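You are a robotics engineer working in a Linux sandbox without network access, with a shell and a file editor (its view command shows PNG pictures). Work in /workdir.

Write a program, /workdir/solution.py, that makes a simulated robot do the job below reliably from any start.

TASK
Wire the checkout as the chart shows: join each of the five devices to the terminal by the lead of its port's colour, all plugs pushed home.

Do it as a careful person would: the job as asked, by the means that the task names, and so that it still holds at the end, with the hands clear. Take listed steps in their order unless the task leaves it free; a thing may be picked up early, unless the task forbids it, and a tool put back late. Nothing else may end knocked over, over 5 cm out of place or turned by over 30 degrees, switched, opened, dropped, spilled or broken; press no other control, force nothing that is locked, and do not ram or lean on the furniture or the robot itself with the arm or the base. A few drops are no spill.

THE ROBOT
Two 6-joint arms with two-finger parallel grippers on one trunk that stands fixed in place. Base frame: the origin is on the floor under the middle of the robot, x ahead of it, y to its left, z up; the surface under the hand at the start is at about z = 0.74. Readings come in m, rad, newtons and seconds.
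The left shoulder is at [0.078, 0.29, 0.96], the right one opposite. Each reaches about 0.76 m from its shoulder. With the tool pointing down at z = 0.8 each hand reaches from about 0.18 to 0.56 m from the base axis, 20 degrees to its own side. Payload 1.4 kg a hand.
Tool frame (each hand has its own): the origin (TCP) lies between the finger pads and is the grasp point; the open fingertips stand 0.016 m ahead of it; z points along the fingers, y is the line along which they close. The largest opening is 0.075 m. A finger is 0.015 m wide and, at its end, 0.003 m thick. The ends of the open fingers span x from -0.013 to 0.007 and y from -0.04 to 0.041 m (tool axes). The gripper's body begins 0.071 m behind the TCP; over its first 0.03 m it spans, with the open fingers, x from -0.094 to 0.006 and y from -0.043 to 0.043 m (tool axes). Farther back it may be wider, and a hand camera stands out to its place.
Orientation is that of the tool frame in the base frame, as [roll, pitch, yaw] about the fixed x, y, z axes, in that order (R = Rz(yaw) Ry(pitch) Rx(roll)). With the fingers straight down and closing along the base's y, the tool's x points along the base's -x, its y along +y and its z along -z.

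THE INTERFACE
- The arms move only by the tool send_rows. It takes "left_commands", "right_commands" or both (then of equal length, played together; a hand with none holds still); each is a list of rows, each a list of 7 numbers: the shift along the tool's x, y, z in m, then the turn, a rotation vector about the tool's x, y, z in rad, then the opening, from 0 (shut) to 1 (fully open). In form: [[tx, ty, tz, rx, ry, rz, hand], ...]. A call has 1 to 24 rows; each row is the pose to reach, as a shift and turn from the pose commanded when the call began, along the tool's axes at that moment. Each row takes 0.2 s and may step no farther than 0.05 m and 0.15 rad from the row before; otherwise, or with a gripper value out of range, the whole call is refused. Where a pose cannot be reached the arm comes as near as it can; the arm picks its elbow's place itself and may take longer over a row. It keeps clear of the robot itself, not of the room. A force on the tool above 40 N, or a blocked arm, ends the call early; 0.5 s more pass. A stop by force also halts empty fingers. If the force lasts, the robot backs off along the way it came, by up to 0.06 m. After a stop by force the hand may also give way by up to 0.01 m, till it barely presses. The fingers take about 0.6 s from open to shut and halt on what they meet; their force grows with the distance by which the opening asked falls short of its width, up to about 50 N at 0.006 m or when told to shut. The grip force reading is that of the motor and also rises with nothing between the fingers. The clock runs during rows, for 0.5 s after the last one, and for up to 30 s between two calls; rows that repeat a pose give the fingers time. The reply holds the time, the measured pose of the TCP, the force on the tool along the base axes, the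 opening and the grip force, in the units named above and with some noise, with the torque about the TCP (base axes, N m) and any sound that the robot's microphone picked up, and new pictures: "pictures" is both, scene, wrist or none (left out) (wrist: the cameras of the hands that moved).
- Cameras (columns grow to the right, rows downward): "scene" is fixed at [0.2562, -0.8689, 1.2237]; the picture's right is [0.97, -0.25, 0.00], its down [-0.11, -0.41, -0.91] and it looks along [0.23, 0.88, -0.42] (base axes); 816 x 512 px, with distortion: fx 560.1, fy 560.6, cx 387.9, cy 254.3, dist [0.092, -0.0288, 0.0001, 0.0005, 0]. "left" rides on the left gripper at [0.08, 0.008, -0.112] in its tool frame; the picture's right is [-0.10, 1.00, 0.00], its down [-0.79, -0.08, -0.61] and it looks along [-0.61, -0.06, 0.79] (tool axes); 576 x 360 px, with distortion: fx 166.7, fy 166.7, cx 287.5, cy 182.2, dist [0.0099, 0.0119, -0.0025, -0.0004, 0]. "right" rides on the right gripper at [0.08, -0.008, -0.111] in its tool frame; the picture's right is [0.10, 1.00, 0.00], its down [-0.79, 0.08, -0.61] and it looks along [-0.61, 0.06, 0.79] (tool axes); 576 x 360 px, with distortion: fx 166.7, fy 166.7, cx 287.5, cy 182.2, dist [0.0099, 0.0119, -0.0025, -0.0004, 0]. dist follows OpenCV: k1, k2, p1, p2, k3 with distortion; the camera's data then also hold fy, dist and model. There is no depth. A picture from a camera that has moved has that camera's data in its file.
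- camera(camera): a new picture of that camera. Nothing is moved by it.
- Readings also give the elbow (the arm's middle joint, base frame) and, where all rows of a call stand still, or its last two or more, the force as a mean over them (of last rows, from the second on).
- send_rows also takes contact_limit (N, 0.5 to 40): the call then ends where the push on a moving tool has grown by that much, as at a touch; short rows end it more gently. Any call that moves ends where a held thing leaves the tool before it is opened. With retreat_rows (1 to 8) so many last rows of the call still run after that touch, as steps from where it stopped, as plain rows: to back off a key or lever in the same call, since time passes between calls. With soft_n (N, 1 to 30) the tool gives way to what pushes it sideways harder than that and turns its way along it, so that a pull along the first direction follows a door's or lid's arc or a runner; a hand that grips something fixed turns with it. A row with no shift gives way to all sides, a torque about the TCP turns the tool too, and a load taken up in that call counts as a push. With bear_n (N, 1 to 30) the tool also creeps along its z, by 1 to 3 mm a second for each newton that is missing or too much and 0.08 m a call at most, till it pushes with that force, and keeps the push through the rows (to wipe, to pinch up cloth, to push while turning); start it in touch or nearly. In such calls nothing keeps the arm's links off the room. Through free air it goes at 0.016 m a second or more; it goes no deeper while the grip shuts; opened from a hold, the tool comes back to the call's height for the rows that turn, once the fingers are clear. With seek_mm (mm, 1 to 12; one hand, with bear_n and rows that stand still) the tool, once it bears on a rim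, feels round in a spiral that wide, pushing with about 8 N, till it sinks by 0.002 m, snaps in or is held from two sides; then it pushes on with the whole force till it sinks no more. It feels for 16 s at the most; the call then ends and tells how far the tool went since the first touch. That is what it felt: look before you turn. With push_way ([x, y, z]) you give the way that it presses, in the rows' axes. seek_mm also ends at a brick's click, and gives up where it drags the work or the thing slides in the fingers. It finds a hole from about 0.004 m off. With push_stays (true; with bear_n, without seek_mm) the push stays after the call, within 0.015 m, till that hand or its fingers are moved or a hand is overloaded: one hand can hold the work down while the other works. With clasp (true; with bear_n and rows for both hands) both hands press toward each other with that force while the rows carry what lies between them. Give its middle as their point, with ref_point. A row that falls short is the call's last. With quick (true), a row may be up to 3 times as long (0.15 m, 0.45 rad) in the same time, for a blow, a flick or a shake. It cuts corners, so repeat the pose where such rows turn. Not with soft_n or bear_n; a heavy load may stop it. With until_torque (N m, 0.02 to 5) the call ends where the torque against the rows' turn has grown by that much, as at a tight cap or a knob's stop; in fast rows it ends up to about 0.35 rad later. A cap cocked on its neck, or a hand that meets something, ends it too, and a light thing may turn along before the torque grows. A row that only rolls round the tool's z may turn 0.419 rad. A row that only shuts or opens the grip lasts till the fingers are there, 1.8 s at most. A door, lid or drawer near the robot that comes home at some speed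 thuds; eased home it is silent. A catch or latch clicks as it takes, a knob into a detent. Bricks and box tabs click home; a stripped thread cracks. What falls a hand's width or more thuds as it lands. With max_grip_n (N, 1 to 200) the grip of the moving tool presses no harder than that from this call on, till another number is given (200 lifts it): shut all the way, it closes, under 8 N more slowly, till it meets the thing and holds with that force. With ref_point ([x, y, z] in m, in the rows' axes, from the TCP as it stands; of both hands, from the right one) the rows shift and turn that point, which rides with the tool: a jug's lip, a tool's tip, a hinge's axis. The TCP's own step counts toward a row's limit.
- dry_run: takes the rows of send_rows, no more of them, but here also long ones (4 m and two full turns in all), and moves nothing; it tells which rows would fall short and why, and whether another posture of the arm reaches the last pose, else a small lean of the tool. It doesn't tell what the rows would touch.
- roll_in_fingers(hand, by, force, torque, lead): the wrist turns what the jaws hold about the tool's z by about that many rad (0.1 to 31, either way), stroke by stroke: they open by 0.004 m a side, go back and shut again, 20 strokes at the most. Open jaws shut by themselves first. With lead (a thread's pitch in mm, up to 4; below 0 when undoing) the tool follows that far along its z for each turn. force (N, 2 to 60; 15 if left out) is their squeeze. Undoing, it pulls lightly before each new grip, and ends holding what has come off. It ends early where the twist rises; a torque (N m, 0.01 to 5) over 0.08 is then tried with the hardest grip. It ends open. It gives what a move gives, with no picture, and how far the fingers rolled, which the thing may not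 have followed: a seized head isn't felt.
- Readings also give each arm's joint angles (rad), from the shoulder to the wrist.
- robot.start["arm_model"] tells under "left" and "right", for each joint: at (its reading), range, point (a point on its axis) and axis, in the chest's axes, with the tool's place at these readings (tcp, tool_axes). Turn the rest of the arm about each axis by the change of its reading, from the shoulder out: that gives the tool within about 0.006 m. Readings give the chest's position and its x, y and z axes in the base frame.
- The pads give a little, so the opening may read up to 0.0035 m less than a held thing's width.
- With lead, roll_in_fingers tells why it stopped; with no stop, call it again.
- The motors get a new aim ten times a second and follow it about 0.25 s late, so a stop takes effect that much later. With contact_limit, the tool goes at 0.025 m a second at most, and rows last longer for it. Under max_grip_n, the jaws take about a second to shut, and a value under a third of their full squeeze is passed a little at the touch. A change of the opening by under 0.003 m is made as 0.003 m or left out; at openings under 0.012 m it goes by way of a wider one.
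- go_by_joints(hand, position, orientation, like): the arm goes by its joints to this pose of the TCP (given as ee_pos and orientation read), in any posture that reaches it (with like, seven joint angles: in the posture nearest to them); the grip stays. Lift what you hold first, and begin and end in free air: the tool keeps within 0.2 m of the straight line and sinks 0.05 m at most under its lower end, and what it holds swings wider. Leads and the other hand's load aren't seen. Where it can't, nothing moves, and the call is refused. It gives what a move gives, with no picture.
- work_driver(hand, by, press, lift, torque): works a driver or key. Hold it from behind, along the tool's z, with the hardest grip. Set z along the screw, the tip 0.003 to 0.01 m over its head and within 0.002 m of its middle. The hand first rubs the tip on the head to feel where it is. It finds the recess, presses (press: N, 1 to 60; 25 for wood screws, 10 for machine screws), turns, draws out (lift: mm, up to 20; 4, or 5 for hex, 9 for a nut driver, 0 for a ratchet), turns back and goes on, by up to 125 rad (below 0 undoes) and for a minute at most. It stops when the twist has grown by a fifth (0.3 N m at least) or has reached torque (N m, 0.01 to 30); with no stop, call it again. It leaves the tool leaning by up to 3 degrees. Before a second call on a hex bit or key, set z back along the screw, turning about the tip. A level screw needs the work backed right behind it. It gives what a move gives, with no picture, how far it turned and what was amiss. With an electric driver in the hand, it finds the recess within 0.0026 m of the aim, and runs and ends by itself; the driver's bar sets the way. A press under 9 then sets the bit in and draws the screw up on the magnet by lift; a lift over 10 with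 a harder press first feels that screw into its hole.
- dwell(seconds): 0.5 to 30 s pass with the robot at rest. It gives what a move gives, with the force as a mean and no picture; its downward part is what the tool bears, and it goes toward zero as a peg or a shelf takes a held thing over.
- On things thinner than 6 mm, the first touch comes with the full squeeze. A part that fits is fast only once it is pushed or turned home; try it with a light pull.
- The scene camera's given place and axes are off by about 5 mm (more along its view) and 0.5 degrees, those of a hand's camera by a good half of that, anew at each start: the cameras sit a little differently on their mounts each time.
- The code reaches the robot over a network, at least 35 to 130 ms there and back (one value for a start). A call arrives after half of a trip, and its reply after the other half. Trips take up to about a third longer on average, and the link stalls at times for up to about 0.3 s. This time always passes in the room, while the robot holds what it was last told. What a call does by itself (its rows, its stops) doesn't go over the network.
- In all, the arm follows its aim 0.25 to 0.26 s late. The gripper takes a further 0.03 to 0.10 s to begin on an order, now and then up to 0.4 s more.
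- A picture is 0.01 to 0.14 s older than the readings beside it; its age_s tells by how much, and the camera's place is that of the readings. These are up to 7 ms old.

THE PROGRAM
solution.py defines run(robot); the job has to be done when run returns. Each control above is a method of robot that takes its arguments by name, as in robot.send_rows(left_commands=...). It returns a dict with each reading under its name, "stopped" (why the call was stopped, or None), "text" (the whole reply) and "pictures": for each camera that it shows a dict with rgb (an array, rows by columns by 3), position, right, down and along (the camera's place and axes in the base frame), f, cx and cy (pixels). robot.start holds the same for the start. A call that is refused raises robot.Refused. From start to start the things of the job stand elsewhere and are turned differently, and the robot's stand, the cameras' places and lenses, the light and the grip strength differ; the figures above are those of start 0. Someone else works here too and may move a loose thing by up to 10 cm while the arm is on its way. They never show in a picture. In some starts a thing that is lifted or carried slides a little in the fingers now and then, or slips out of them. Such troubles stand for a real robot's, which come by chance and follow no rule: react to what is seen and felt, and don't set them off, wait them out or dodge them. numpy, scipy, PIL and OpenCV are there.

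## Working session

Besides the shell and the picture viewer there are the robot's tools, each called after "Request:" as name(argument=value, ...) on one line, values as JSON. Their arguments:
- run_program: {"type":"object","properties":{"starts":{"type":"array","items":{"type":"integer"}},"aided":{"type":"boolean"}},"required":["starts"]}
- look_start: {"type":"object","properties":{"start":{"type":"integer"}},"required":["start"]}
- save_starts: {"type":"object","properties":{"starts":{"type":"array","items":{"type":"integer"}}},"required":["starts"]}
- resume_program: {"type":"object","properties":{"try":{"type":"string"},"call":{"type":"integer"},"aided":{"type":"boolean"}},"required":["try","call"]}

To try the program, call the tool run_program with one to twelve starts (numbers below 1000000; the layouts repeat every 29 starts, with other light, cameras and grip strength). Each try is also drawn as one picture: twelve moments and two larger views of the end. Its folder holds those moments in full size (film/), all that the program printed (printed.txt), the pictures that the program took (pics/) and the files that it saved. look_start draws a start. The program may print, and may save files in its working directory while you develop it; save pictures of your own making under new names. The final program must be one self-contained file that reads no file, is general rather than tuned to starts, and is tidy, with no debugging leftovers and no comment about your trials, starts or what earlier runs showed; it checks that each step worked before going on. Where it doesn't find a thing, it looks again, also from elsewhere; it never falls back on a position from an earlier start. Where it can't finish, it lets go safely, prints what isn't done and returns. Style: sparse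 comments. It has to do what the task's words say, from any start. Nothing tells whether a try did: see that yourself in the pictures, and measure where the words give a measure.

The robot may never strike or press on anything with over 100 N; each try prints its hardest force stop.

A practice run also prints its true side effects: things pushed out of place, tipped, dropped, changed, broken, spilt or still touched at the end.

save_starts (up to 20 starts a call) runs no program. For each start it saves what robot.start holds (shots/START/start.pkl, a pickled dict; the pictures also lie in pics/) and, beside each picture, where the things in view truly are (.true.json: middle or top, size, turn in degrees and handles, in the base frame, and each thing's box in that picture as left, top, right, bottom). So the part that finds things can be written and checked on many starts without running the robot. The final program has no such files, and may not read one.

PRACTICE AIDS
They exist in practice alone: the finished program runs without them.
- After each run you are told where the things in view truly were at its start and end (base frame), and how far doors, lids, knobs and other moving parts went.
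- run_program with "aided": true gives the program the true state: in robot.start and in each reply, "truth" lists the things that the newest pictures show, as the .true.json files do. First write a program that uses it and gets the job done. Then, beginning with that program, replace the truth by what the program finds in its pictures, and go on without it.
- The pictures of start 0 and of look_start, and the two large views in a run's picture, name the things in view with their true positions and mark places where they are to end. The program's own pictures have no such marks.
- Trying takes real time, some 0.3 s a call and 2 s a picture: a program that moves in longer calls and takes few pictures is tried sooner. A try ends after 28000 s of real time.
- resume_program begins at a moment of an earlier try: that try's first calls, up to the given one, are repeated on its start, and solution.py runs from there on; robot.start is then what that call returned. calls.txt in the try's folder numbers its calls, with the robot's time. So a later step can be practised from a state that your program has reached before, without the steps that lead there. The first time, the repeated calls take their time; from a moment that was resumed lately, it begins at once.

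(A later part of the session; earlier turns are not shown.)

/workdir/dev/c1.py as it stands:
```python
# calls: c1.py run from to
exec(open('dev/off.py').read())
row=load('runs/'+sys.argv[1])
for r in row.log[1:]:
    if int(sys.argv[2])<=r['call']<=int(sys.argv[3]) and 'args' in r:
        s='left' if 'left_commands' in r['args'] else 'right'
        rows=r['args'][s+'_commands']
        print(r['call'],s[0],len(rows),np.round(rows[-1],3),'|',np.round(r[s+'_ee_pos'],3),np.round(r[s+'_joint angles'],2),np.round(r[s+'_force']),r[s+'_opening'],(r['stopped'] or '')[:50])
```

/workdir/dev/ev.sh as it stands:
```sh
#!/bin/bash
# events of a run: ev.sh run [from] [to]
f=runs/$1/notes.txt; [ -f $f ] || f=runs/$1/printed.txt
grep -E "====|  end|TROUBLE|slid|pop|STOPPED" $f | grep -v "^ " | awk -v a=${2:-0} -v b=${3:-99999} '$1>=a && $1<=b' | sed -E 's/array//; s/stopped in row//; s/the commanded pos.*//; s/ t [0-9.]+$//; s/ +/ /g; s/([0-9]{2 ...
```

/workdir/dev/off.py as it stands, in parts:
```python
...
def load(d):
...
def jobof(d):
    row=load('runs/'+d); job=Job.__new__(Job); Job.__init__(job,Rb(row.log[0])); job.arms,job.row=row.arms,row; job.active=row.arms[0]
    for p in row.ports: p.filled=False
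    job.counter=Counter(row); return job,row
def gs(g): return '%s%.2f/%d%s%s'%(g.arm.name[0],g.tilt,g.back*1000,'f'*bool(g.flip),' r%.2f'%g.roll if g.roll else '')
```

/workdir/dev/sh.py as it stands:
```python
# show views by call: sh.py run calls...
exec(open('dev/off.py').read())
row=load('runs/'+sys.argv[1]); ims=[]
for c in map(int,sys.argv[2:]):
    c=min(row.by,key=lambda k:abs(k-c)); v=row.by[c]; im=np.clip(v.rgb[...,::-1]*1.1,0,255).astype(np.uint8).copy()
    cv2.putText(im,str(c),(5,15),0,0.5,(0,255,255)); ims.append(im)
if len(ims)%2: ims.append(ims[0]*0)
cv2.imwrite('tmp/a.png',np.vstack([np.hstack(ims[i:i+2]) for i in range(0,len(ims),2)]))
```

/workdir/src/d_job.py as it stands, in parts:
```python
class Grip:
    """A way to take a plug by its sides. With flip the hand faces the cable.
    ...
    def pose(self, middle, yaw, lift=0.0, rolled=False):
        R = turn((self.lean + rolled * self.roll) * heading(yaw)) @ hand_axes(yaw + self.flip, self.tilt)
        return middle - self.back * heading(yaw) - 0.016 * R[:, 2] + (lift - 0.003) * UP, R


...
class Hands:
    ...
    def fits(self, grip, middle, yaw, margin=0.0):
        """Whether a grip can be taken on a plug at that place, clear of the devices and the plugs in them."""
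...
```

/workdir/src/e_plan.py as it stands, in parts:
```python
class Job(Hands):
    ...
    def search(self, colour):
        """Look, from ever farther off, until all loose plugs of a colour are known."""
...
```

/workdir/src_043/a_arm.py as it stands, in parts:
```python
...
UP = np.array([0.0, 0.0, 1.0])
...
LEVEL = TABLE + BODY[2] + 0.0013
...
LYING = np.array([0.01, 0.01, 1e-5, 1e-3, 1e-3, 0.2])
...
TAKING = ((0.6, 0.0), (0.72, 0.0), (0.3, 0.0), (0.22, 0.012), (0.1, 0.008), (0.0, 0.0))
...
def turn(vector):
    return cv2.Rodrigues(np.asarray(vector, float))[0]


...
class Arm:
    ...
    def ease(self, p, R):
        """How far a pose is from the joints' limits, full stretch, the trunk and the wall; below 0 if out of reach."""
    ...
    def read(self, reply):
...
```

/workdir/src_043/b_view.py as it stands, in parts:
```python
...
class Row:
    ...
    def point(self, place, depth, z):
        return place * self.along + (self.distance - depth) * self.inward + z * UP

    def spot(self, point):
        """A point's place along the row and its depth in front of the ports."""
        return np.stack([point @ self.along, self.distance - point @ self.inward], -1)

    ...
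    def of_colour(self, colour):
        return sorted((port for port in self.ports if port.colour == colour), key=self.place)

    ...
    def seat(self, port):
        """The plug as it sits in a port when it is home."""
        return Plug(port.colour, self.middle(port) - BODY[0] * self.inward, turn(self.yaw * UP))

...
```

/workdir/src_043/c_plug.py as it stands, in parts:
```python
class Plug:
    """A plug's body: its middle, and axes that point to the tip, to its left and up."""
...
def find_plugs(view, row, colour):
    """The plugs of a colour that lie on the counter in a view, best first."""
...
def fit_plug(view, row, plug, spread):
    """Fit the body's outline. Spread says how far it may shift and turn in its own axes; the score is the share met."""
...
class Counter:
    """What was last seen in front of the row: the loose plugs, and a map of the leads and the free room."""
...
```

```bash
cd /workdir && sed -n '/^584 /,/^648 /p' runs/044_start53/notes.txt | cut -c1-150 | grep -v "STOPPED short" | head -70; python3 dev/c1.py 044_start53 625 648 | cut -c1-170; python3 dev/c1.py 044_start53 925 941 | cut -c1-170
```

```text
584 look left 6 [ 0.2  0.  -0.3 -0.4 -0.3 -0.5]
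584 plugs r:(-309 173 -27),(-149 143 14) b:(-188 121 -38) g: y: w:
584 ==== wire blue [-188.4  121.3] -38 left 0.23  -> 186.3 t 728.8
587 look left 4 [ 0.1 -0.1 -0.1  0.1 -0.   0.6]
589 look left 3 [ 0.2  0.1 -0.  -0.1 -1.2  0.1]
589 low [0.4207 0.1663 0.7491] 10.8 0.8
596 look left 3 [-0.1 -0.1  0.3  0.5  0.7  0.7]
596 shut [-0.2  0.7  0.4] 0.0168 lift 0.0
596 hold true -6 moved [ 0.2 -0.8 -0. ] [ 0.   0.  -0.3] tip [ 0.2 -1.  -0. ] score 0.65 from tcp [ 21.9  -0.7 -13. ] pitch -0.0
596 route 0.0 [[-176.0, 137.0, 813.0], [-130.0, 130.0, 813.0], [-85.0, 123.0, 813.0], [-39.0, 115.0, 813.0], [6.0, 108.0, 813.0], [51.0, 100.0, 813.0]
599 look left 7 [-0.3  0.   0.7  1.  -3.7  0.7]
599 check true -7 moved [-0.1 -0.1 -0.1] [-0.  0.  0.] tip [-0.1 -0.1 -0.1] score 0.70 from tcp [ 21.8  -0.8 -13. ] pitch -0.6
599 slid true -7 moved [-2.6 -0.1  1.5] [-0. -0.  0.] tip [-2.6 -0.1  1.5] score 0.71 from tcp [ 19.3  -0.8 -11.4] pitch -0.6
599 slid true -7 moved [-3.6 -0.1  0.3] [ -1.  -16.2   0.5] tip [-4.8  0.3  8.4] score 0.75 from tcp [ 14.1  -0.7 -17.2] pitch 15.4
602 look left 4 [-0.2 -0.  -0.   0.1 -3.3  0.9]
603   step [-14.4   0.   -3.1] [-1.6  1.1 -0.1] [203. 478. 771.] -46.0 82
604   step [-10.3   0.9  -1.5] [-0.9  0.9 -0.2] [205. 482. 772.] -46.0 83
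605   step [-2.4 -0.4  1.8] [-0.3  0.4 -0.1] [212. 486. 775.] -46.0 84
606   step [-1.6 -0.1  0.2] [-0.5  0.6 -0. ] [212. 487. 774.] -46.0 83
607   step [ 2.1 -0.2 -0.1] [-0.5  0.4 -0.1] [215. 490. 774.] -46.0 83
608   step [ 2.1  0.1 -0.9] [-0.8  0.7  0.1] [215. 490. 773.] -45.0 83
609   step [ 2.2 -0.1 -0. ] [-1.2  1.   0.1] [215. 490. 774.] -45.0 82
610   step [ 2.3 -0.1 -0.5] [-1.3  1.   0.1] [215. 490. 773.] -45.0 82
611   lean [ 3.  -0.1 -0.4] [-1.2  0.8  0.3] 6 [215. 490. 773.] -45.0 82
612   lean [ 3.  -0.  -0.4] [-1.2  0.8  0.4] 12 [215. 490. 773.] -45.0 82
613   STOPPED stopped in row 10 (left hand): the arm was blocked; the commanded pose
613   lean [-4.6 -0.5  2.5] [-2.4  1.9  0.2] 22 [210. 484. 777.] -45.0 79
614   end [4.1 0.1 3.9] [-0.9  0.7  0.2] [216. 491. 778.] -45.0 82
616 look left 2 [ 0.2 -0.2 -0.1  0.2 -3.8 -0.1]
617   step [-9.9 -0.7 -0.5] [-0.5  0.5 -0.3] [206. 481. 773.] -45.0 83
618   step [-2.   0.1  3.8] [ 0.1  0.1 -0.4] [211. 488. 777.] -45.0 84
619   step [-1.   0.4  2.5] [-0.7  0.7 -0.1] [212. 488. 776.] -45.0 83
620   step [1.5 0.4 2.2] [-0.8  0.6  0. ] [214. 490. 776.] -45.0 83
621   step [3.1 0.6 2.2] [-0.8  0.6  0. ] [215. 491. 776.] -45.0 83
622   step [3.4 0.6 1.6] [-1.   0.8  0.3] [215. 491. 775.] -45.0 82
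623   step [3.5 0.7 1.7] [-1.2  0.9  0.3] [215. 491. 775.] -45.0 82
624   step [3.6 0.3 1.8] [-1.2  0.8  0.1] [215. 491. 775.] -45.0 82
625   lean [4.5 0.4 1.9] [-1.1  0.8  0. ] 6 [215. 491. 775.] -45.0 82
626   lean [4.7 0.4 2.1] [-1.1  0.8  0.1] 12 [215. 492. 776.] -45.0 82
627   lean [9.  0.  3.2] [-0.3  0.2  0.2] 22 [219. 494. 777.] -45.0 84
628   STOPPED stopped in row 10 (left hand): the arm was blocked; the commanded pose
628   lean [8.6 1.2 3.4] [-0.4  0.8  0.2] 24 [219. 495. 777.] -45.0 83
629   end [8.8 0.8 3.3] [-0.4  0.6  0.1] [219. 495. 777.] -45.0 83
636 trouble <run_path>.Trouble: the blue plug did not come out
645 TROUBLE the left arm was stopped: a pose was out of reach
648 look left 2 [ 0.2  0.1  0.1 -0.1 -2.2 -0.1]
625 l 7 [-0.014  0.001 -0.     0.006 -0.055  0.004  0.   ] | [0.2   0.474 0.789] [-0.88  0.14  0.    2.52  0.31  1.56 -0.1 ] [-2. -4.  2.] 0.0168 
626 l 11 [-0.001  0.001  0.    -0.     0.001 -0.002  0.   ] | [0.201 0.474 0.789] [-0.88  0.14  0.    2.52  0.31  1.56 -0.1 ] [-3. -4.  1.] 0.0168 
627 l 15 [-0.    -0.    -0.     0.     0.001  0.001  0.   ] | [0.204 0.476 0.789] [-0.88  0.14  0.    2.51  0.3   1.56 -0.1 ] [-1. -2. -1.] 0.0168 
628 l 15 [-0.003 -0.001  0.     0.001  0.004  0.001  0.   ] | [0.203 0.477 0.79 ] [-0.87  0.14  0.    2.51  0.3   1.57 -0.1 ] [-1. -2. -4.] 0.0168 stopped in row 10 (left
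629 l 1 [0. 0. 0. 0. 0. 0. 0.] | [0.203 0.477 0.79 ] [-0.87  0.14  0.    2.51  0.3   1.57 -0.1 ] [-0. -1.  0.] 0.0168 
630 l 7 [ 0.023 -0.002 -0.001  0.006  0.083  0.001  0.   ] | [0.202 0.476 0.79 ] [-0.87  0.14  0.    2.51  0.31  1.57 -0.11] [1. 0. 1.] 0.0168 
631 l 11 [ 0.001  0.     0.    -0.     0.004  0.009  0.   ] | [0.201 0.474 0.79 ] [-0.87  0.14  0.    2.51  0.32  1.57 -0.11] [ 3.  3. -1.] 0.0168 
632 l 11 [ 0.023 -0.002 -0.002  0.005  0.085 -0.001  0.   ] | [0.201 0.474 0.79 ] [-0.87  0.14  0.    2.51  0.32  1.57 -0.11] [ 4.  3. -1.] 0.0168 
633 l 15 [ 0.023 -0.002 -0.002  0.005  0.085 -0.001  0.   ] | [0.201 0.474 0.79 ] [-0.87  0.14  0.    2.51  0.32  1.57 -0.11] [4. 4. 0.] 0.0168 
634 l 15 [ 0.023 -0.002 -0.002  0.005  0.085 -0.001  0.   ] | [0.201 0.474 0.79 ] [-0.87  0.14  0.    2.51  0.32  1.57 -0.11] [4. 4. 0.] 0.0168 
635 l 19 [ 0.023 -0.002 -0.002  0.005  0.085 -0.001  0.   ] | [0.201 0.474 0.79 ] [-0.87  0.14  0.    2.51  0.32  1.57 -0.11] [ 4.  4. -0.] 0.0168 
636 l 1 [0. 0. 0. 0. 0. 0. 0.] | [0.201 0.474 0.79 ] [-0.87  0.14  0.    2.51  0.32  1.57 -0.11] [ 4.  3. -0.] 0.0168 
637 l 7 [ 0.023 -0.002 -0.002  0.005  0.087 -0.001  0.   ] | [0.201 0.474 0.79 ] [-0.87  0.14  0.    2.51  0.32  1.57 -0.11] [ 3.  4. -1.] 0.0168 
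638 l 11 [ 0.023 -0.002 -0.002  0.005  0.085 -0.001  0.   ] | [0.201 0.474 0.79 ] [-0.87  0.14  0.    2.51  0.32  1.57 -0.11] [ 3.  3. -0.] 0.0168 
639 l 11 [ 0.023 -0.002 -0.002  0.005  0.085 -0.001  0.   ] | [0.201 0.474 0.79 ] [-0.87  0.14  0.    2.51  0.32  1.57 -0.11] [4. 4. 0.] 0.0168 
640 l 15 [ 0.023 -0.002 -0.002  0.005  0.085 -0.001  0.   ] | [0.201 0.474 0.79 ] [-0.87  0.14  0.    2.51  0.32  1.57 -0.11] [ 2.  4. -0.] 0.0168 
641 l 15 [ 0.023 -0.002 -0.002  0.005  0.085 -0.001  0.   ] | [0.201 0.474 0.79 ] [-0.87  0.14  0.    2.51  0.32  1.57 -0.11] [4. 3. 0.] 0.0168 
642 l 19 [ 0.023 -0.002 -0.002  0.005  0.085 -0.001  0.   ] | [0.201 0.474 0.79 ] [-0.87  0.14  0.    2.51  0.32  1.57 -0.11] [4. 4. 0.] 0.0168 
643 l 1 [0. 0. 0. 0. 0. 0. 0.] | [0.201 0.474 0.79 ] [-0.87  0.14  0.    2.51  0.32  1.57 -0.11] [ 3.  4. -0.] 0.0168 
644 l 3 [0.   0.   0.   0.   0.   0.   0.36] | [0.172 0.442 0.788] [-0.88  0.14  0.    2.54  0.44  1.57 -0.12] [ 0. -2.  1.] 0.0272 
645 l 4 [ 0.018 -0.002 -0.036  0.01   0.094 -0.     0.36 ] | [0.17  0.44  0.787] [-0.88  0.14  0.    2.54  0.45  1.57 -0.12] [-1. -4.  1.] 0.0272 
646 l 2 [-0.001 -0.    -0.063 -0.    -0.    -0.     0.   ] | [0.168 0.437 0.846] [-0.87 -0.03  0.    2.42  0.77  1.57 -0.12] [ 1. -1. -3.] 0.0024 
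647 l 3 [-0.027 -0.065 -0.046 -0.013  0.006 -0.016  0.   ] | [0.231 0.41  0.893] [-0.6  -0.02  0.    2.2   0.97  1.58  0.16] [-4. -3. -2.] 0.0024 
648 l 1 [0. 0. 0. 0. 0. 0. 0.] | [0.232 0.41  0.893] [-0.6  -0.02  0.    2.2   0.97  1.58  0.16] [-4. -1. -1.] 0.0024 
925 l 3 [-0.003 -0.004 -0.     0.008  0.001 -0.007  0.   ] | [0.326 0.171 0.757] [ 0.6   0.34  0.    2.53 -0.12  2.02  0.77] [-2.  2.  2.] 0.0152 
926 l 1 [0. 0. 0. 0. 0. 0. 0.] | [0.326 0.171 0.757] [ 0.6   0.34  0.    2.53 -0.12  2.02  0.77] [-1.  3.  3.] 0.0152 
927 l 14 [-0.014 -0.011 -0.019 -0.784  0.     0.544  0.   ] | [0.33  0.158 0.781] [0.85 0.98 0.   1.58 1.22 2.49 1.11] [-1.  6.  2.] 0.0152 
928 l 1 [ 0.003 -0.004  0.004 -0.015 -0.006  0.014  0.   ] | [0.33  0.16  0.774] [0.85 1.02 0.   1.56 1.23 2.5  1.12] [-2.  4.  1.] 0.0152 
929 l 1 [ 0.002 -0.004  0.002  0.002 -0.005  0.     0.   ] | [0.331 0.159 0.772] [0.85 1.02 0.   1.56 1.22 2.5  1.12] [ 0. -0.  1.] 0.0152 
930 l 1 [ 0.004 -0.005  0.003 -0.     0.001  0.005  0.   ] | [0.329 0.16  0.765] [0.85 1.04 0.   1.57 1.2  2.51 1.12] [-3.  3.  4.] 0.0152 
931 l 1 [ 0.001 -0.003  0.001  0.002  0.004  0.001  0.   ] | [0.329 0.161 0.764] [0.85 1.04 0.   1.57 1.2  2.51 1.12] [-2.  2.  3.] 0.0152 
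932 l 1 [-0.001 -0.002  0.001  0.005  0.001 -0.008  0.   ] | [0.329 0.162 0.764] [0.85 1.05 0.   1.56 1.22 2.51 1.12] [-2.  1.  2.] 0.0152 
933 l 1 [-0.    -0.002  0.     0.009  0.    -0.014  0.   ] | [0.329 0.162 0.763] [0.85 1.05 0.   1.56 1.21 2.51 1.11] [-1.  1.  3.] 0.0152 
934 l 1 [-0.    -0.002  0.     0.009  0.    -0.016  0.   ] | [0.329 0.162 0.763] [0.85 1.05 0.   1.56 1.21 2.51 1.11] [-1. -0.  3.] 0.0152 
935 l 1 [-0.    -0.002  0.     0.009 -0.    -0.015  0.   ] | [0.329 0.162 0.763] [0.85 1.05 0.   1.56 1.2  2.51 1.1 ] [ 1. -4.  2.] 0.0152 
936 l 3 [-0.001  0.011 -0.004 -0.028  0.007  0.051  0.32 ] | [0.33  0.163 0.767] [0.85 1.05 0.   1.56 1.22 2.52 1.1 ] [-2.  3.  2.] 0.024 
937 l 3 [ 0.001 -0.006 -0.029  0.019  0.007 -0.034  0.32 ] | [0.323 0.134 0.775] [0.9  1.05 0.   1.48 1.31 2.46 1.19] [-2.  4.  1.] 0.024 
938 l 3 [-0.005  0.001 -0.001  0.007 -0.012 -0.008  0.36 ] | [0.324 0.134 0.775] [0.9  1.05 0.   1.47 1.31 2.46 1.19] [-0. -1. -0.] 0.0272 
939 l 4 [-0.01   0.024 -0.015  0.    -0.    -0.     0.36 ] | [0.324 0.133 0.798] [0.9  0.99 0.   1.48 1.36 2.46 1.19] [ 2. -2. -3.] 0.0272 
940 l 2 [-0.014  0.038 -0.022  0.    -0.    -0.     0.36 ] | [0.323 0.136 0.845] [0.9  0.89 0.   1.48 1.48 2.46 1.18] [ 0. -1. -4.] 0.0272 
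941 l 13 [-0.007  0.053  0.001  0.761  0.788 -0.735  0.   ] | [0.323 0.162 0.894] [0.35 0.24 0.   1.91 1.02 1.58 1.12] [ 2. -2.  1.] 0.0 
```

```bash
cd /workdir && python3 dev/sh.py 044_start53 599 606 650 660 926 945
```

```text
(no output)
```

View /workdir/tmp/a.png

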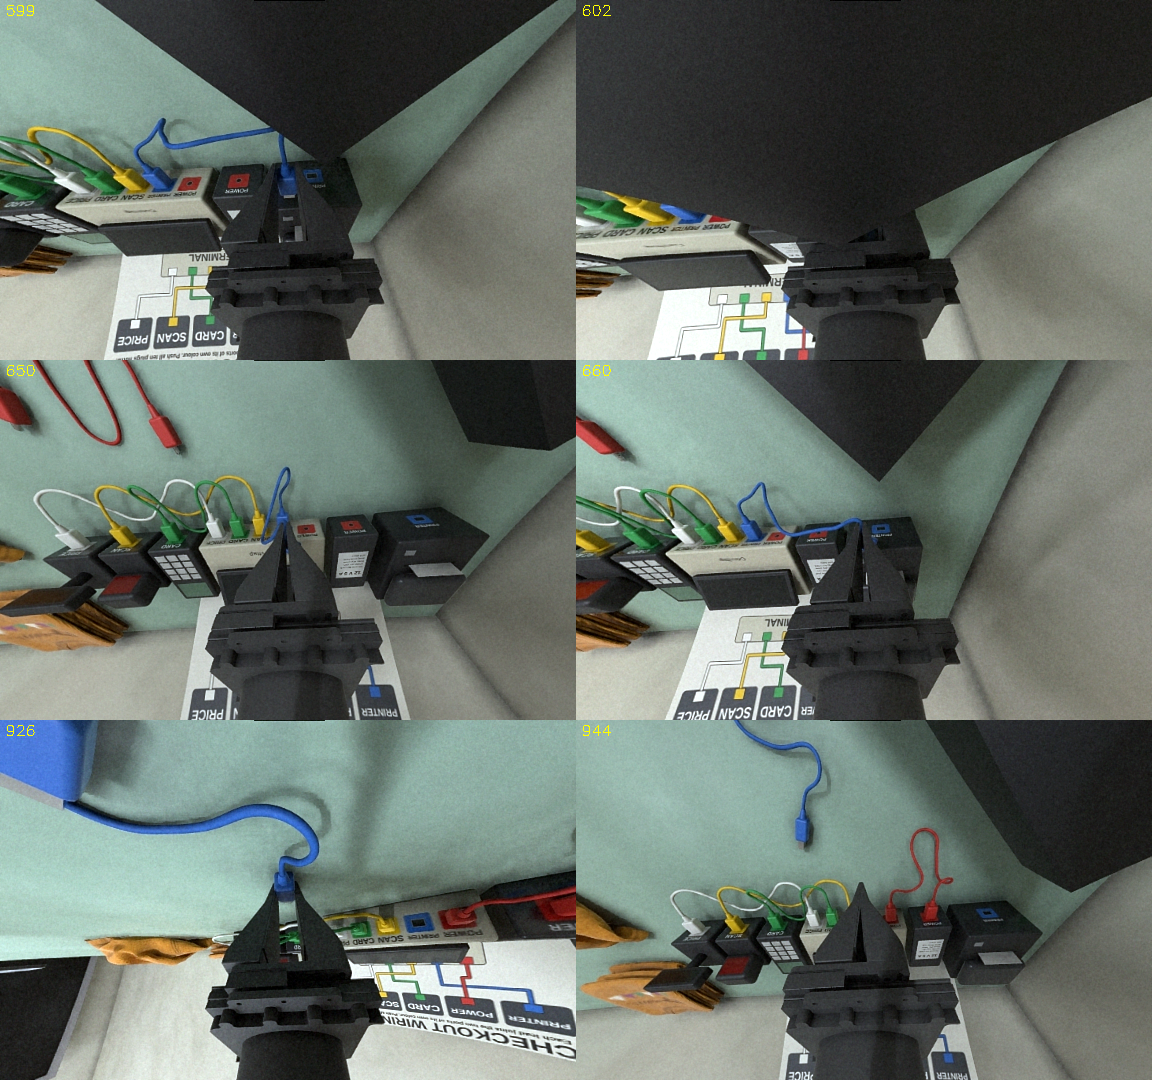

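```bash
cd /workdir && cat > dev/y1.py <<'EOF'
import glob,re,sys,collections
S=collections.defaultdict(list)
for f in sorted(glob.glob('runs/0[3-9]*/notes.txt')):
    if int(f[5:8])<int(sys.argv[1]): continue
    cur=None;k=0
    for l in open(f):
        m=re.search(r'==== (wire|shift) (\w+) \[.*\] -?\d+ (\w+) ([\d.]+) (\w*)',l)
        if m: cur=(m[1],m[4],m[5],m[2]);k=0
        m=re.search(r'hold true (-?\d+) .*score ([\d.]+)',l)
        if m and cur and cur[0]=='wire': S[(cur[1],k)].append((int(m[1]),float(m[2]),cur[3][0])); k+=1
for k,v in sorted(S.items()):
    print(k,len(v),sorted(collections.Counter(x[0] for x in v).items()))
    print('    bad',[x for x in v if abs(x[0])>=4])
    if k[0]=='0.23': print('    all',v)
EOF
python3 dev/y1.py 32 | cut -c1-900
```

```text
('0.23', 0) 29 [(-6, 1), (-4, 1), (-2, 2), (-1, 1), (0, 19), (1, 3), (2, 1), (6, 1)]
    bad [(-4, 0.62, 'b'), (6, 0.85, 'b'), (-6, 0.65, 'b')]
    all [(-2, 0.74, 'b'), (-2, 0.68, 'b'), (0, 0.83, 'g'), (0, 0.8, 'b'), (0, 0.69, 'r'), (0, 0.55, 'b'), (-4, 0.62, 'b'), (1, 0.92, 'b'), (0, 0.82, 'r'), (0, 0.75, 'b'), (6, 0.85, 'b'), (0, 0.69, 'b'), (2, 0.65, 'b'), (-1, 0.7, 'r'), (0, 0.82, 'r'), (0, 0.66, 'b'), (0, 0.63, 'b'), (0, 0.72, 'r'), (0, 0.79, 'g'), (0, 0.51, 'b'), (1, 0.67, 'b'), (0, 0.62, 'r'), (1, 0.83, 'g'), (0, 0.65, 'b'), (0, 0.66, 'b'), (0, 0.74, 'r'), (0, 0.65, 'g'), (-6, 0.65, 'b'), (0, 0.74, 'r')]
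('0.23', 1) 13 [(0, 10), (2, 1), (3, 2)]
    bad []
    all [(0, 0.82, 'b'), (2, 0.65, 'b'), (0, 0.57, 'b'), (3, 0.69, 'b'), (0, 0.51, 'r'), (0, 0.75, 'b'), (3, 0.75, 'b'), (0, 0.7, 'g'), (0, 0.72, 'b'), (0, 0.65, 'r'), (0, 0.7, 'b'), (0, 0.5, 'g'), (0, 0.78, 'r')]
('0.28', 0) 1 [(5, 1)]
    bad [(5, 0.76, 'r')]
('0.28', 1) 1 [(3, 1)]
    bad []
('0.6', 0) 250 [(-11, 1), (-7, 1), (-6, 2), (-5, 1), (-4, 3), (-3, 2), (-2, 7), (-1, 11), (0, 185), (1, 27), (2, 2), (4, 3), (5, 2), (8, 1), (10, 1), (11, 1)]
    bad [(5, 0.73, 'r'), (4, 0.28, 'g'), (4, 0.42, 'r'), (-4, 0.54, 'y'), (-11, 0.62, 'y'), (-4, 0.75, 'r'), (-4, 0.71, 'b'), (5, 0.52, 'g'), (11, 0.53, 'g'), (8, 0.39, 'g'), (-7, 0.73, 'r'), (4, 0.41, 'b'), (10, 0.56, 'b'), (-6, 0.78, 'g'), (-6, 0.67, 'g'), (-5, 0.74, 'g')]
('0.6', 1) 27 [(-10, 1), (-6, 1), (-5, 1), (-3, 1), (-2, 1), (0, 18), (1, 1), (7, 1), (8, 1), (9, 1)]
    bad [(8, 0.23, 'r'), (-10, 0.3, 'y'), (9, 0.23, 'g'), (7, 0.55, 'g'), (-6, 0.6, 'r'), (-5, 0.76, 'g')]
('0.72', 0) 2 [(0, 2)]
    bad []
```

```bash
cd /workdir && python3 dev/sh.py 044_start111 325 327 333 && cp tmp/a.png tmp/b.png && python3 dev/sh.py 044_start53 328 331 333 354 && python3 -c "
import cv2,numpy as np
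a=cv2.imread('tmp/b.png')[:360]; b=cv2.imread('tmp/a.png'); cv2.imwrite('tmp/a.png',np.vstack([a,b]))" && python3 - <<'EOF'
import pickle
L=pickle.load(open('/workdir/runs/044_start53/log.pkl','rb'))['log']
for r in L[1:]:
    if r['call'] in (630,631,632,907): print(r['call'],r['t'],r['text'][:420].replace('\n',' | '))
EOF
```

```text
630 787.7 t: 787.7 | left_ee_pos: [0.2023, 0.4765, 0.7895] | left_orientation: [3.126, 0.185, -2.379] | left_force: [0.8, 0.1, 0.9] | left_wrist_torque: [-0.05, -0.09, 0.09] | left_opening: 0.0168 | left_gripper_force: 52.8 | left_joint angles: [-0.874, 0.14, 0.0, 2.51, 0.307, 1.566, -0.11] | left_elbow: [0.0971, 0.344, 1.2209] | right_ee_pos: [0.3168, -0.3418, 0.9757] | right_orientation: [3.137, 0.311, 3.11] | right_force: [0.2, 0.6, -0.1] | right_
631 789.1 t: 789.1 | left_ee_pos: [0.2012, 0.474, 0.7895] | left_orientation: [3.128, 0.174, -2.382] | left_force: [2.7, 3.3, -0.8] | left_wrist_torque: [0.05, -0.13, -0.03] | left_opening: 0.0168 | left_gripper_force: 53.2 | left_joint angles: [-0.873, 0.14, 0.0, 2.51, 0.318, 1.566, -0.112] | left_elbow: [0.0971, 0.344, 1.2209] | left hand out of reach, approached as far as the arm can: row 3 (row 3: the arm would meet the robot's body; short 
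632 789.9 t: 789.9 | left_ee_pos: [0.2011, 0.4742, 0.7896] | left_orientation: [3.127, 0.175, -2.381] | left_force: [4.0, 3.1, -1.0] | left_wrist_torque: [0.09, -0.21, 0.06] | left_opening: 0.0168 | left_gripper_force: 52.8 | left_joint angles: [-0.873, 0.14, 0.0, 2.51, 0.318, 1.566, -0.112] | left_elbow: [0.0971, 0.344, 1.2209] | left hand out of reach, approached as far as the arm can: row 1 (row 1: the arm would meet the robot's body; short 
907 1125.5 t: 1125.5 | left_ee_pos: [0.3251, 0.1287, 0.8328] | left_orientation: [2.089, 0.326, 2.925] | left_force: [2.3, -4.0, -3.4] | left_wrist_torque: [-0.07, -0.07, -0.01] | left_opening: 0.0272 | left_gripper_force: 0.0 | left_joint angles: [0.902, 0.962, 0.0, 1.396, 1.522, 2.452, 1.239] | left_elbow: [0.2059, 0.114, 1.1111] | left hand out of reach, approached as far as the arm can: row 2 (row 2: joint 4 at its end (1 is at the shoulder)
```

View /workdir/tmp/a.png

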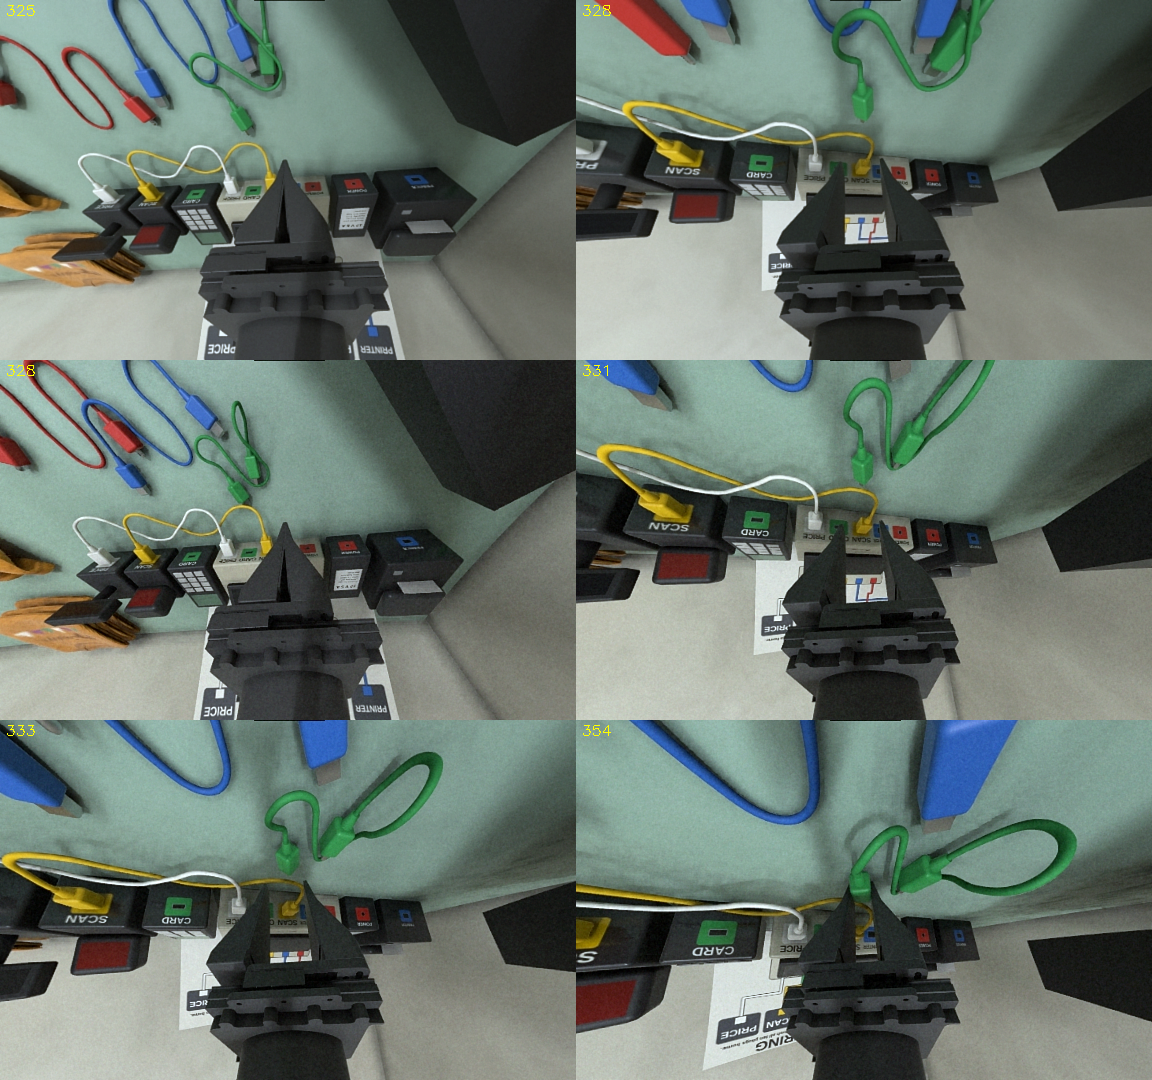

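```bash
cd /workdir && cat > dev/y2.py <<'EOF'
exec(open('dev/off.py').read())
for run,P,Y in (('044_start53',(0.186,0.517),51),('044_start111',(0.186,0.517),51)):
    job,row=jobof(run); arm=job.arms[0]
    # shift truth into the estimated frame by the printer port
    pr=row.of_colour('blue')[-1]; off=row.seat(pr).middle-np.array([0.223,0.499,0.774])
    m=np.r_[np.array(P)+off[:2],LEVEL]; print(run,row.spot(m),off)
    for skew in (-0.7,-0.5,-0.3,0,0.3,0.5,0.7):
        y=np.radians(Y)+skew; out=[]
        for way in TAKING+((0.45,0.006),(0.15,0),(0.22,0)):
            g=Grip(arm,*way)
            e=min(arm.ease(*g.pose(m,y,l)) for l in (0,0.06))
            out.append('%s:%.2f%s'%(gs(g),e,'*' if job.fits(g,m,y) else ' '))
        print(skew,' '.join(out))
EOF
python3 dev/y2.py
```

```text
044_start53 [0.2251 0.0274] [-0.0006  0.0023  0.    ]
-0.7 l0.60/0:0.32* l0.72/0:0.27* l0.30/0:0.48  l0.22/12:0.40  l0.10/8:0.52  l0.00/0:0.70  l0.45/6:0.35  l0.15/0:0.59  l0.22/0:0.54 
-0.5 l0.60/0:0.24* l0.72/0:0.16* l0.30/0:0.46  l0.22/12:0.45  l0.10/8:0.60  l0.00/0:0.73  l0.45/6:0.29* l0.15/0:0.59  l0.22/0:0.53 
-0.3 l0.60/0:-0.29  l0.72/0:-0.37  l0.30/0:0.02  l0.22/12:0.05  l0.10/8:0.37  l0.00/0:0.67  l0.45/6:-0.23  l0.15/0:0.33  l0.22/0:0.17 
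0 l0.60/0:-0.70  l0.72/0:-0.70  l0.30/0:-0.49  l0.22/12:-0.32  l0.10/8:0.02  l0.00/0:0.36  l0.45/6:-0.70  l0.15/0:-0.05  l0.22/0:-0.25 
0.3 l0.60/0:-0.70  l0.72/0:-0.70  l0.30/0:-0.52  l0.22/12:-0.33  l0.10/8:-0.07  l0.00/0:0.20  l0.45/6:-0.70  l0.15/0:-0.17  l0.22/0:-0.33 
0.5 l0.60/0:-0.70  l0.72/0:-0.70  l0.30/0:-0.50  l0.22/12:-0.32  l0.10/8:-0.05  l0.00/0:0.19  l0.45/6:-0.68  l0.15/0:-0.15  l0.22/0:-0.31 
0.7 l0.60/0:-0.14  l0.72/0:-0.15  l0.30/0:-0.09  l0.22/12:-0.01  l0.10/8:0.16  l0.00/0:0.32  l0.45/6:-0.13  l0.15/0:0.08  l0.22/0:-0.01 
044_start111 [0.226  0.0275] [0.0004 0.002  0.    ]
-0.7 l0.60/0:0.31* l0.72/0:0.27* l0.30/0:0.48  l0.22/12:0.41  l0.10/8:0.53  l0.00/0:0.71  l0.45/6:0.36  l0.15/0:0.59  l0.22/0:0.54 
-0.5 l0.60/0:0.24* l0.72/0:0.16* l0.30/0:0.46  l0.22/12:0.45  l0.10/8:0.61  l0.00/0:0.73  l0.45/6:0.30* l0.15/0:0.59  l0.22/0:0.53 
-0.3 l0.60/0:-0.28  l0.72/0:-0.35  l0.30/0:0.02  l0.22/12:0.06  l0.10/8:0.37  l0.00/0:0.67  l0.45/6:-0.22  l0.15/0:0.33  l0.22/0:0.18 
0 l0.60/0:-0.70  l0.72/0:-0.70  l0.30/0:-0.48  l0.22/12:-0.32  l0.10/8:0.02  l0.00/0:0.36  l0.45/6:-0.70  l0.15/0:-0.05  l0.22/0:-0.25 
0.3 l0.60/0:-0.70  l0.72/0:-0.70  l0.30/0:-0.52  l0.22/12:-0.33  l0.10/8:-0.07  l0.00/0:0.20  l0.45/6:-0.70  l0.15/0:-0.17  l0.22/0:-0.33 
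0.5 l0.60/0:-0.69  l0.72/0:-0.70  l0.30/0:-0.49  l0.22/12:-0.32  l0.10/8:-0.05  l0.00/0:0.19  l0.45/6:-0.68  l0.15/0:-0.15  l0.22/0:-0.30 
0.7 l0.60/0:-0.15  l0.72/0:-0.16  l0.30/0:-0.10  l0.22/12:-0.01  l0.10/8:0.16  l0.00/0:0.32  l0.45/6:-0.14  l0.15/0:0.09  l0.22/0:-0.01 
```

```bash
cd /workdir && grep -E "==== shift .* [0-9.]+ f?l " runs/0[34]*/notes.txt | cut -c1-110 | awk -F: '{print $1, $2}' | sed 's/runs.//; s/notes.txt//' | head -30; dev/ev.sh 043_start36 | grep -v " end" ; cat dev/u15.py | head -30
```

```text
037_start24/ 445 ==== shift green [331.5  37.6] 6 left 0.3 l -> (array([-22.2, 144. ]), 29) t 58
038_start7/ 63 ==== shift yellow [-356.   43.] 33 left 0.6 l -> (array([-356.9,  144. ]), 0) t 8
040_start24/ 280 ==== shift green [333.1  34.6] 7 left 0.6 l -> (array([-196.3,  112. ]), 0) t 3
040_start24/ 297 ==== shift green [334.5  39. ] 6 left 0.6 l -> (array([-196.3,  144. ]), 0) t 3
040_start7/ 63 ==== shift yellow [-355.6   43.6] 33 left 0.6 l -> (array([-355.6,  144. ]), 0) t
041_start36/ 64 ==== shift yellow [-355.8   43.3] 32 left 0.6 l -> (array([-354.5,  144. ]), 0) 
041_start36/ 755 ==== shift blue [ 78.7 186.5] 17 left 0.1 l -> (array([-18.5,  80. ]), 0) t 955
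041_start53/ 270 ==== shift green [335.7  37.8] 6 left 0.6 l -> (array([-192.9,  112. ]), 0) t 3
041_start53/ 990 ==== shift red [ 41.1 180.6] -103 left 0.3 l -> (array([-112.9,  160. ]), 0) t 
041_start82/ 285 ==== shift green [333.5  38.9] 8 left 0.3 l -> (array([-181.6,  160. ]), 0) t 3
041_start82/ 302 ==== shift green [333.1  35.7] 5 left 0.6 l -> (array([-197.6,  112. ]), 0) t 3
043_start111/ 270 ==== shift green [336.9  36.9] 6 left 0.6 l -> (array([-84.2, 112. ]), 0) t 33
043_start36/ 67 ==== shift yellow [-356.3   43.5] 31 left 0.6 l -> (array([-357.7,  144. ]), 0) 
043_start53/ 295 ==== shift green [333.8  36.9] 6 left 0.6 l -> (array([-79.5, 112. ]), 0) t 364
043_start65/ 64 ==== shift yellow [-355.3   43.7] 33 left 0.6 l -> (array([-355.3,  144. ]), 0) 
044_start111/ 299 ==== shift green [332.9  35.9] 5 left 0.6 l -> (array([-83.6, 112. ]), 0) t 36
044_start53/ 302 ==== shift green [333.1  35.9] 7 left 0.6 l -> (array([-80.7, 112. ]), 0) t 371
38 shift red [-126 49] 3 left 0.6 -> (([-37, 144 ]), 0)
67 shift yellow [-356 43] 31 left 0.6 l -> (([-357, 144 ]), 0)
100 wire white [-189 48] 11 left 0.6 -> -119.4
114 slid true 0 moved [2 -0.3 -0.6] [0. 0. -0.] tip [2 -0.3 -0.6] score 0.80 from tcp [10 -0.2 -11] pitch -0.1
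114 slid true 0 moved [1 -0.3 0.2] [0.1 2 -0.6] tip [1 -0.6 -1] score 0.80 from tcp [10 -0.1 -10] pitch -2.7
138 wire white [-226 66] -28 left 0.6 r -> -351.6
184 shift red [-17 67] -53 left 0.6 -> (([-69, 176 ]), 0)
206 shift yellow [-355 143] 12 right 0.6 -> (([-165, 128 ]), 0)
236 wire yellow [-171 127] -5 left 0.6 -> -48.8
277 wire yellow [-146 207] -81 left 0.6 -> -273.3
332 shift red [-86 162] 100 left 0.6 f -> (([-277, 224 ]), 0)
357 TROUBLE the left arm cannot reach that far
361 shift red [-116 177 ] 33 right 0.6 -> (([-357, 176 ]), -29)
390 shift blue [36 57] -5 left 0.6 -> (([-213, 144 ]), 0)
416 shift green [204 98] -25 left 0.1 -> (([-69, 112 ]), 0)
451 wire green [-70 121] 3 left 0.6 -> -190.5
475 slid true -5 moved [10 0.2 -3] [0. 0. -0.] tip [10 0.2 -3] score 0.72 from tcp [19 0.2 -16 ] pitch 0.3
475 slid true -5 moved [0.1 -0. 1] [0. 6 -1] tip [-0.1 -0.6 -1] score 0.88 from tcp [10 0.2 -10] pitch -5.7
502 wire green [-51 106] 53 left 0.23 -> -81.8
528 slid true 0 moved [-0.7 -0.9 0.5] [-0. 0. -0.] tip [-0.7 -0.9 0.5] score 0.75 from tcp [21 -0.2 -14] pitch
528 slid true 0 moved [-3 -0.9 0.9] [-0.4 -10 0.1] tip [-3 -0.8 5] score 0.76 from tcp [16 -0.1 -17] pitch 10.
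553 shift blue [-76 203] 39 right 0.6 -> (([-69, 160 ]), 0)
581 wire blue [-73 165] 3 left 0.6 -> -8.9
595 slid true 0 moved [-3 0.2 1] [0. 0. -0.] tip [-3 0.2 1] score 0.82 from tcp [5 0.4 -9] pitch -0.6
595 slid true 0 moved [2 0.1 -1] [-0. -1 0.3] tip [2 0.2 -0.3] score 0.79 from tcp [10 0.2 -12] pitch 1.3
618 wire blue [-124 122 ] -65 left 0.23 -> 200.6
643 slid true 0 moved [1 0.5 -1] [-0. 0. 0.] tip [1 0.5 -1] score 0.82 from tcp [22 -0.1 -17] pitch -0.4
643 slid true 0 moved [4 0.3 -4] [-1 -2 1.1] tip [4 0.8 -2] score 0.85 from tcp [24 -0.4 -21] pitch 2.5
664 shift red [-203 208] 37 right 0.6 -> (([-101, 160 ]), 0)
694 wire red [-106 160] -3 left 0.6 -> 26.5
732 wire red [-80 144] -83 left 0.6 -> 97.5
exec(open('dev/off.py').read())
for d in sys.argv[1:]:
    job,row=jobof(d); print(d,row.spot(TRUNK))
    for p in row.ports: print(p.colour,'%.3f'%row.place(p),[gs(g) for g in job.pluggers(p)],end='; ')
    print()
    arm=job.arms[0]
    for dep in np.arange(0.03,0.27,0.03):
        out=''
        for s in np.arange(0.18,-0.22,-0.03):
            for yaw in (0.6,0,-0.6,-1.2):
                m=row.point(s,dep,LEVEL)
                c='.'
                for ch,w in (('v',(0.0,0)),('s',(0.23,0.018)),('#',(0.6,0))):
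                    if job.fits(Grip(arm,*w),m,row.yaw+yaw): c=ch if not (ch=='#' and c!='s') else '6'
                out+=c
            out+=' '
        print('%.2f'%dep,out)
    print('    ',' '.join('%4d'%round(s*1000) for s in np.arange(0.18,-0.22,-0.03)))
```

```bash
cd /workdir && cat > dev/y2.py <<'EOF'
exec(open('dev/off.py').read())
for run,S,Y in (('043_start36',(-0.356,0.0435),32),('043_start36',(0.204,0.098),-25),('044_start111',(0.333,0.036),6)):
    job,row=jobof(run)
    m=row.point(*S,LEVEL); print(run,S)
    for skew in (-0.6,-0.5,-0.3,0,0.3,0.5,0.6):
        y=row.yaw+np.radians(Y)+skew; out=[]
        for arm in job.arms:
          for way in TAKING:
            g=Grip(arm,*way)
            e=min(arm.ease(*g.pose(m,y,l)) for l in (0,0.06))
            if job.fits(g,m,y): out.append('%s:%.2f'%(gs(g),e))
        print(skew,' '.join(out))
EOF
python3 dev/y2.py
```

```text
043_start36 (-0.356, 0.0435)
-0.6 
-0.5 
-0.3 
0 
0.3 
0.5 
0.6 
043_start36 (0.204, 0.098)
-0.6 l0.00/0:0.12
-0.5 l0.00/0:0.18
-0.3 l0.30/0:0.06 l0.10/8:0.08
0 l0.10/8:0.11
0.3 
0.5 l0.00/0:0.12
0.6 
044_start111 (0.333, 0.036)
-0.6 
-0.5 
-0.3 
0 
0.3 
0.5 
0.6 
```

```bash
cd /workdir && cat runs/*/notes.txt | grep "STOPPED short" | sed -E 's/^[0-9]+ +//; s/[0-9.]+/N/g' | sort | uniq -c | sort -rn | head -12 | cut -c1-160
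```

```text
     37 STOPPED short row N (row N: the arm would meet the robot's body; short by N m and N rad)
      3 STOPPED short row N (row N: joint N at its end (N is at the shoulder); short by N m and N rad)
```

```bash
cd /workdir && cat > dev/y3.py <<'EOF'
exec(open('dev/off.py').read())
for run,S,Y,calls in (('044_start111',(-0.089,0.119),21,(325,328,331,334)),('044_start53',(-0.090,0.104),23,(328,331,333,340)),('043_start111',(-0.112,0.127),50,(359,362,364)),('043_start53',(-0.081,0.117),3,(362,365,367))):
    job,row=jobof(run)
    for c in calls:
        v=row.by[min(row.by,key=lambda k:abs(k-c))]
        p=Plug('green',row.point(*S,LEVEL),turn((row.yaw+np.radians(Y))*UP)); out=[]
        f=fit_plug(v,row,p,LYING*0.4); out.append('flat %.2f %s %.0f'%(f.score,np.round(row.spot(f.middle)*1000),np.degrees(f.yaw-row.yaw)))
        for roll in (-0.8,0.8,1.57):
            q=Plug('green',p.middle+0.002*UP,p.axes@turn([roll,0,0]))
            f=fit_plug(v,row,q,np.array([0.004,0.004,0.001,0.3,0.05,0.08])); out.append('%.1f: %.2f %s %.0f r%.0f'%(roll,f.score,np.round(row.spot(f.middle)*1000),np.degrees(f.yaw-row.yaw),np.degrees(np.arctan2(f.axes[2,1],f.axes[2,2]))))
        print(run,c,' | '.join(out),[round(x.score,2) for x in find_plugs(v,row,'green')])
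EOF
python3 dev/y3.py
```

```text
044_start111 325 flat 0.77 [-89. 120.] 21 | -0.8: 0.78 [-88. 120.] 22 r-65 | 0.8: 0.90 [-87. 121.] 24 r24 | 1.6: 0.90 [-89. 119.] 22 r117 [np.float64(0.75), np.float64(0.48)]
044_start111 328 flat 0.41 [-87. 115.] 21 | -0.8: 0.96 [-86. 117.] 21 r-59 | 0.8: 0.79 [-87. 120.] 16 r28 | 1.6: 0.94 [-86. 118.] 21 r121 []
044_start111 331 flat 0.78 [-88. 118.] 22 | -0.8: 0.93 [-88. 119.] 21 r-46 | 0.8: 0.93 [-87. 120.] 21 r38 | 1.6: 0.93 [-88. 118.] 21 r118 [np.float64(0.8), np.float64(0.49)]
044_start111 334 flat 0.43 [-87. 116.] 21 | -0.8: 0.96 [-86. 118.] 21 r-58 | 0.8: 0.76 [-87. 120.] 16 r28 | 1.6: 0.94 [-86. 118.] 21 r121 []
044_start53 328 flat 0.89 [-92. 105.] 23 | -0.8: 0.84 [-91. 106.] 23 r-44 | 0.8: 0.84 [-92. 105.] 24 r36 | 1.6: 0.89 [-91. 106.] 24 r95 [np.float64(0.69), np.float64(0.4)]
044_start53 331 flat 0.46 [-90. 104.] 14 | -0.8: 0.94 [-89. 103.] 22 r-51 | 0.8: 0.91 [-90. 104.] 20 r36 | 1.6: 0.94 [-89. 103.] 22 r128 [np.float64(0.42)]
044_start53 333 flat 0.34 [-89. 104.] 28 | -0.8: 0.94 [-89. 103.] 22 r-50 | 0.8: 0.92 [-90. 104.] 18 r37 | 1.6: 0.95 [-89. 104.] 22 r129 [np.float64(0.53), np.float64(0.39)]
044_start53 340 flat 0.92 [-92. 106.] 22 | -0.8: 0.94 [-92. 106.] 23 r-44 | 0.8: 0.92 [-92. 106.] 23 r37 | 1.6: 0.94 [-92. 106.] 22 r93 [np.float64(0.71), np.float64(0.44)]
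043_start111 359 flat 0.88 [-113.  127.] 50 | -0.8: 0.94 [-112.  127.] 49 r-46 | 0.8: 0.92 [-112.  126.] 49 r35 | 1.6: 0.96 [-112.  127.] 49 r96 [np.float64(0.79), np.float64(0.47)]
043_start111 362 flat 0.42 [-107.  124.] 59 | -0.8: 0.93 [-109.  126.] 50 r-53 | 0.8: 0.84 [-110.  126.] 49 r44 | 1.6: 0.89 [-110.  127.] 51 r123 [np.float64(0.51), np.float64(0.47)]
043_start111 364 flat 0.39 [-111.  128.] 55 | -0.8: 0.92 [-109.  125.] 50 r-51 | 0.8: 0.77 [-111.  127.] 50 r51 | 1.6: 0.93 [-109.  126.] 50 r123 [np.float64(0.58)]
043_start53 362 flat 0.55 [-82. 118.] 4 | -0.8: 0.83 [-82. 119.] 0 r-48 | 0.8: 0.85 [-82. 118.] 1 r33 | 1.6: 0.92 [-81. 118.] 1 r100 [np.float64(0.5), np.float64(0.39)]
043_start53 365 flat 0.49 [-82. 115.] -1 | -0.8: 0.88 [-82. 119.] -3 r-84 | 0.8: 0.59 [-81. 120.] -0 r15 | 1.6: 0.86 [-83. 117.] -2 r96 [np.float64(0.43)]
043_start53 367 flat 0.71 [-83. 114.] -1 | -0.8: 0.82 [-83. 118.] -1 r-81 | 0.8: 0.69 [-83. 115.] -5 r8 | 1.6: 0.83 [-83. 115.] 0 r98 [np.float64(0.62)]
```

```bash
cd /workdir && for f in runs/03[0-5]*/notes.txt; do n=$(basename $(dirname $f)); case $n in *start7|*start24) continue;; esac; grep -H "TROUBLE" $f; done | sed -E 's/runs.//; s/.notes.txt:[0-9]+//' | cut -c1-110 | awk '{$2="";print}' | head -60; ls -d runs/03[0-5]* | wc -l
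```

```text
030_start11  the left arm cannot reach that far
030_start13  no white plug was found
030_start13  the left arm fell short
030_start13  the left arm fell short
030_start13  the left arm fell short
030_start22  the right arm cannot reach that far
030_start22  no yellow plug was found
030_start22  the right arm cannot reach that far
030_start22  the yellow lead is out of reach
030_start22  no yellow plug was found
030_start22  the right arm cannot reach that far
030_start22  the yellow lead is out of reach
030_start22  the right arm cannot reach that far
030_start22  no green plug was found
030_start22  the right arm cannot reach that far
030_start22  the right arm cannot reach that far
030_start22  no green plug was found
030_start22  the right arm cannot reach that far
030_start22  the green lead is out of reach
030_start22  the right arm cannot reach that far
030_start23  the white plug did not go in
030_start23  the white plug did not go in
030_start23  the white plug did not go in
030_start23  the left arm was stopped: stopped in row 2 (left hand): the force on the tool passed its l
031_start23  the fingers did not get round the white plug
031_start23  the fingers did not get round the white plug
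031_start23  the white plug did not come out
031_start23  the right arm fell short
031_start23  the white plug is not where it was seen
031_start23  the right arm was stopped: stopped in row 1 (right hand): the force on the tool passed its
032_start0  the yellow plug is askew in the fingers
032_start5  the fingers did not get round the white plug
032_start5  the fingers did not get round the white plug
36
```

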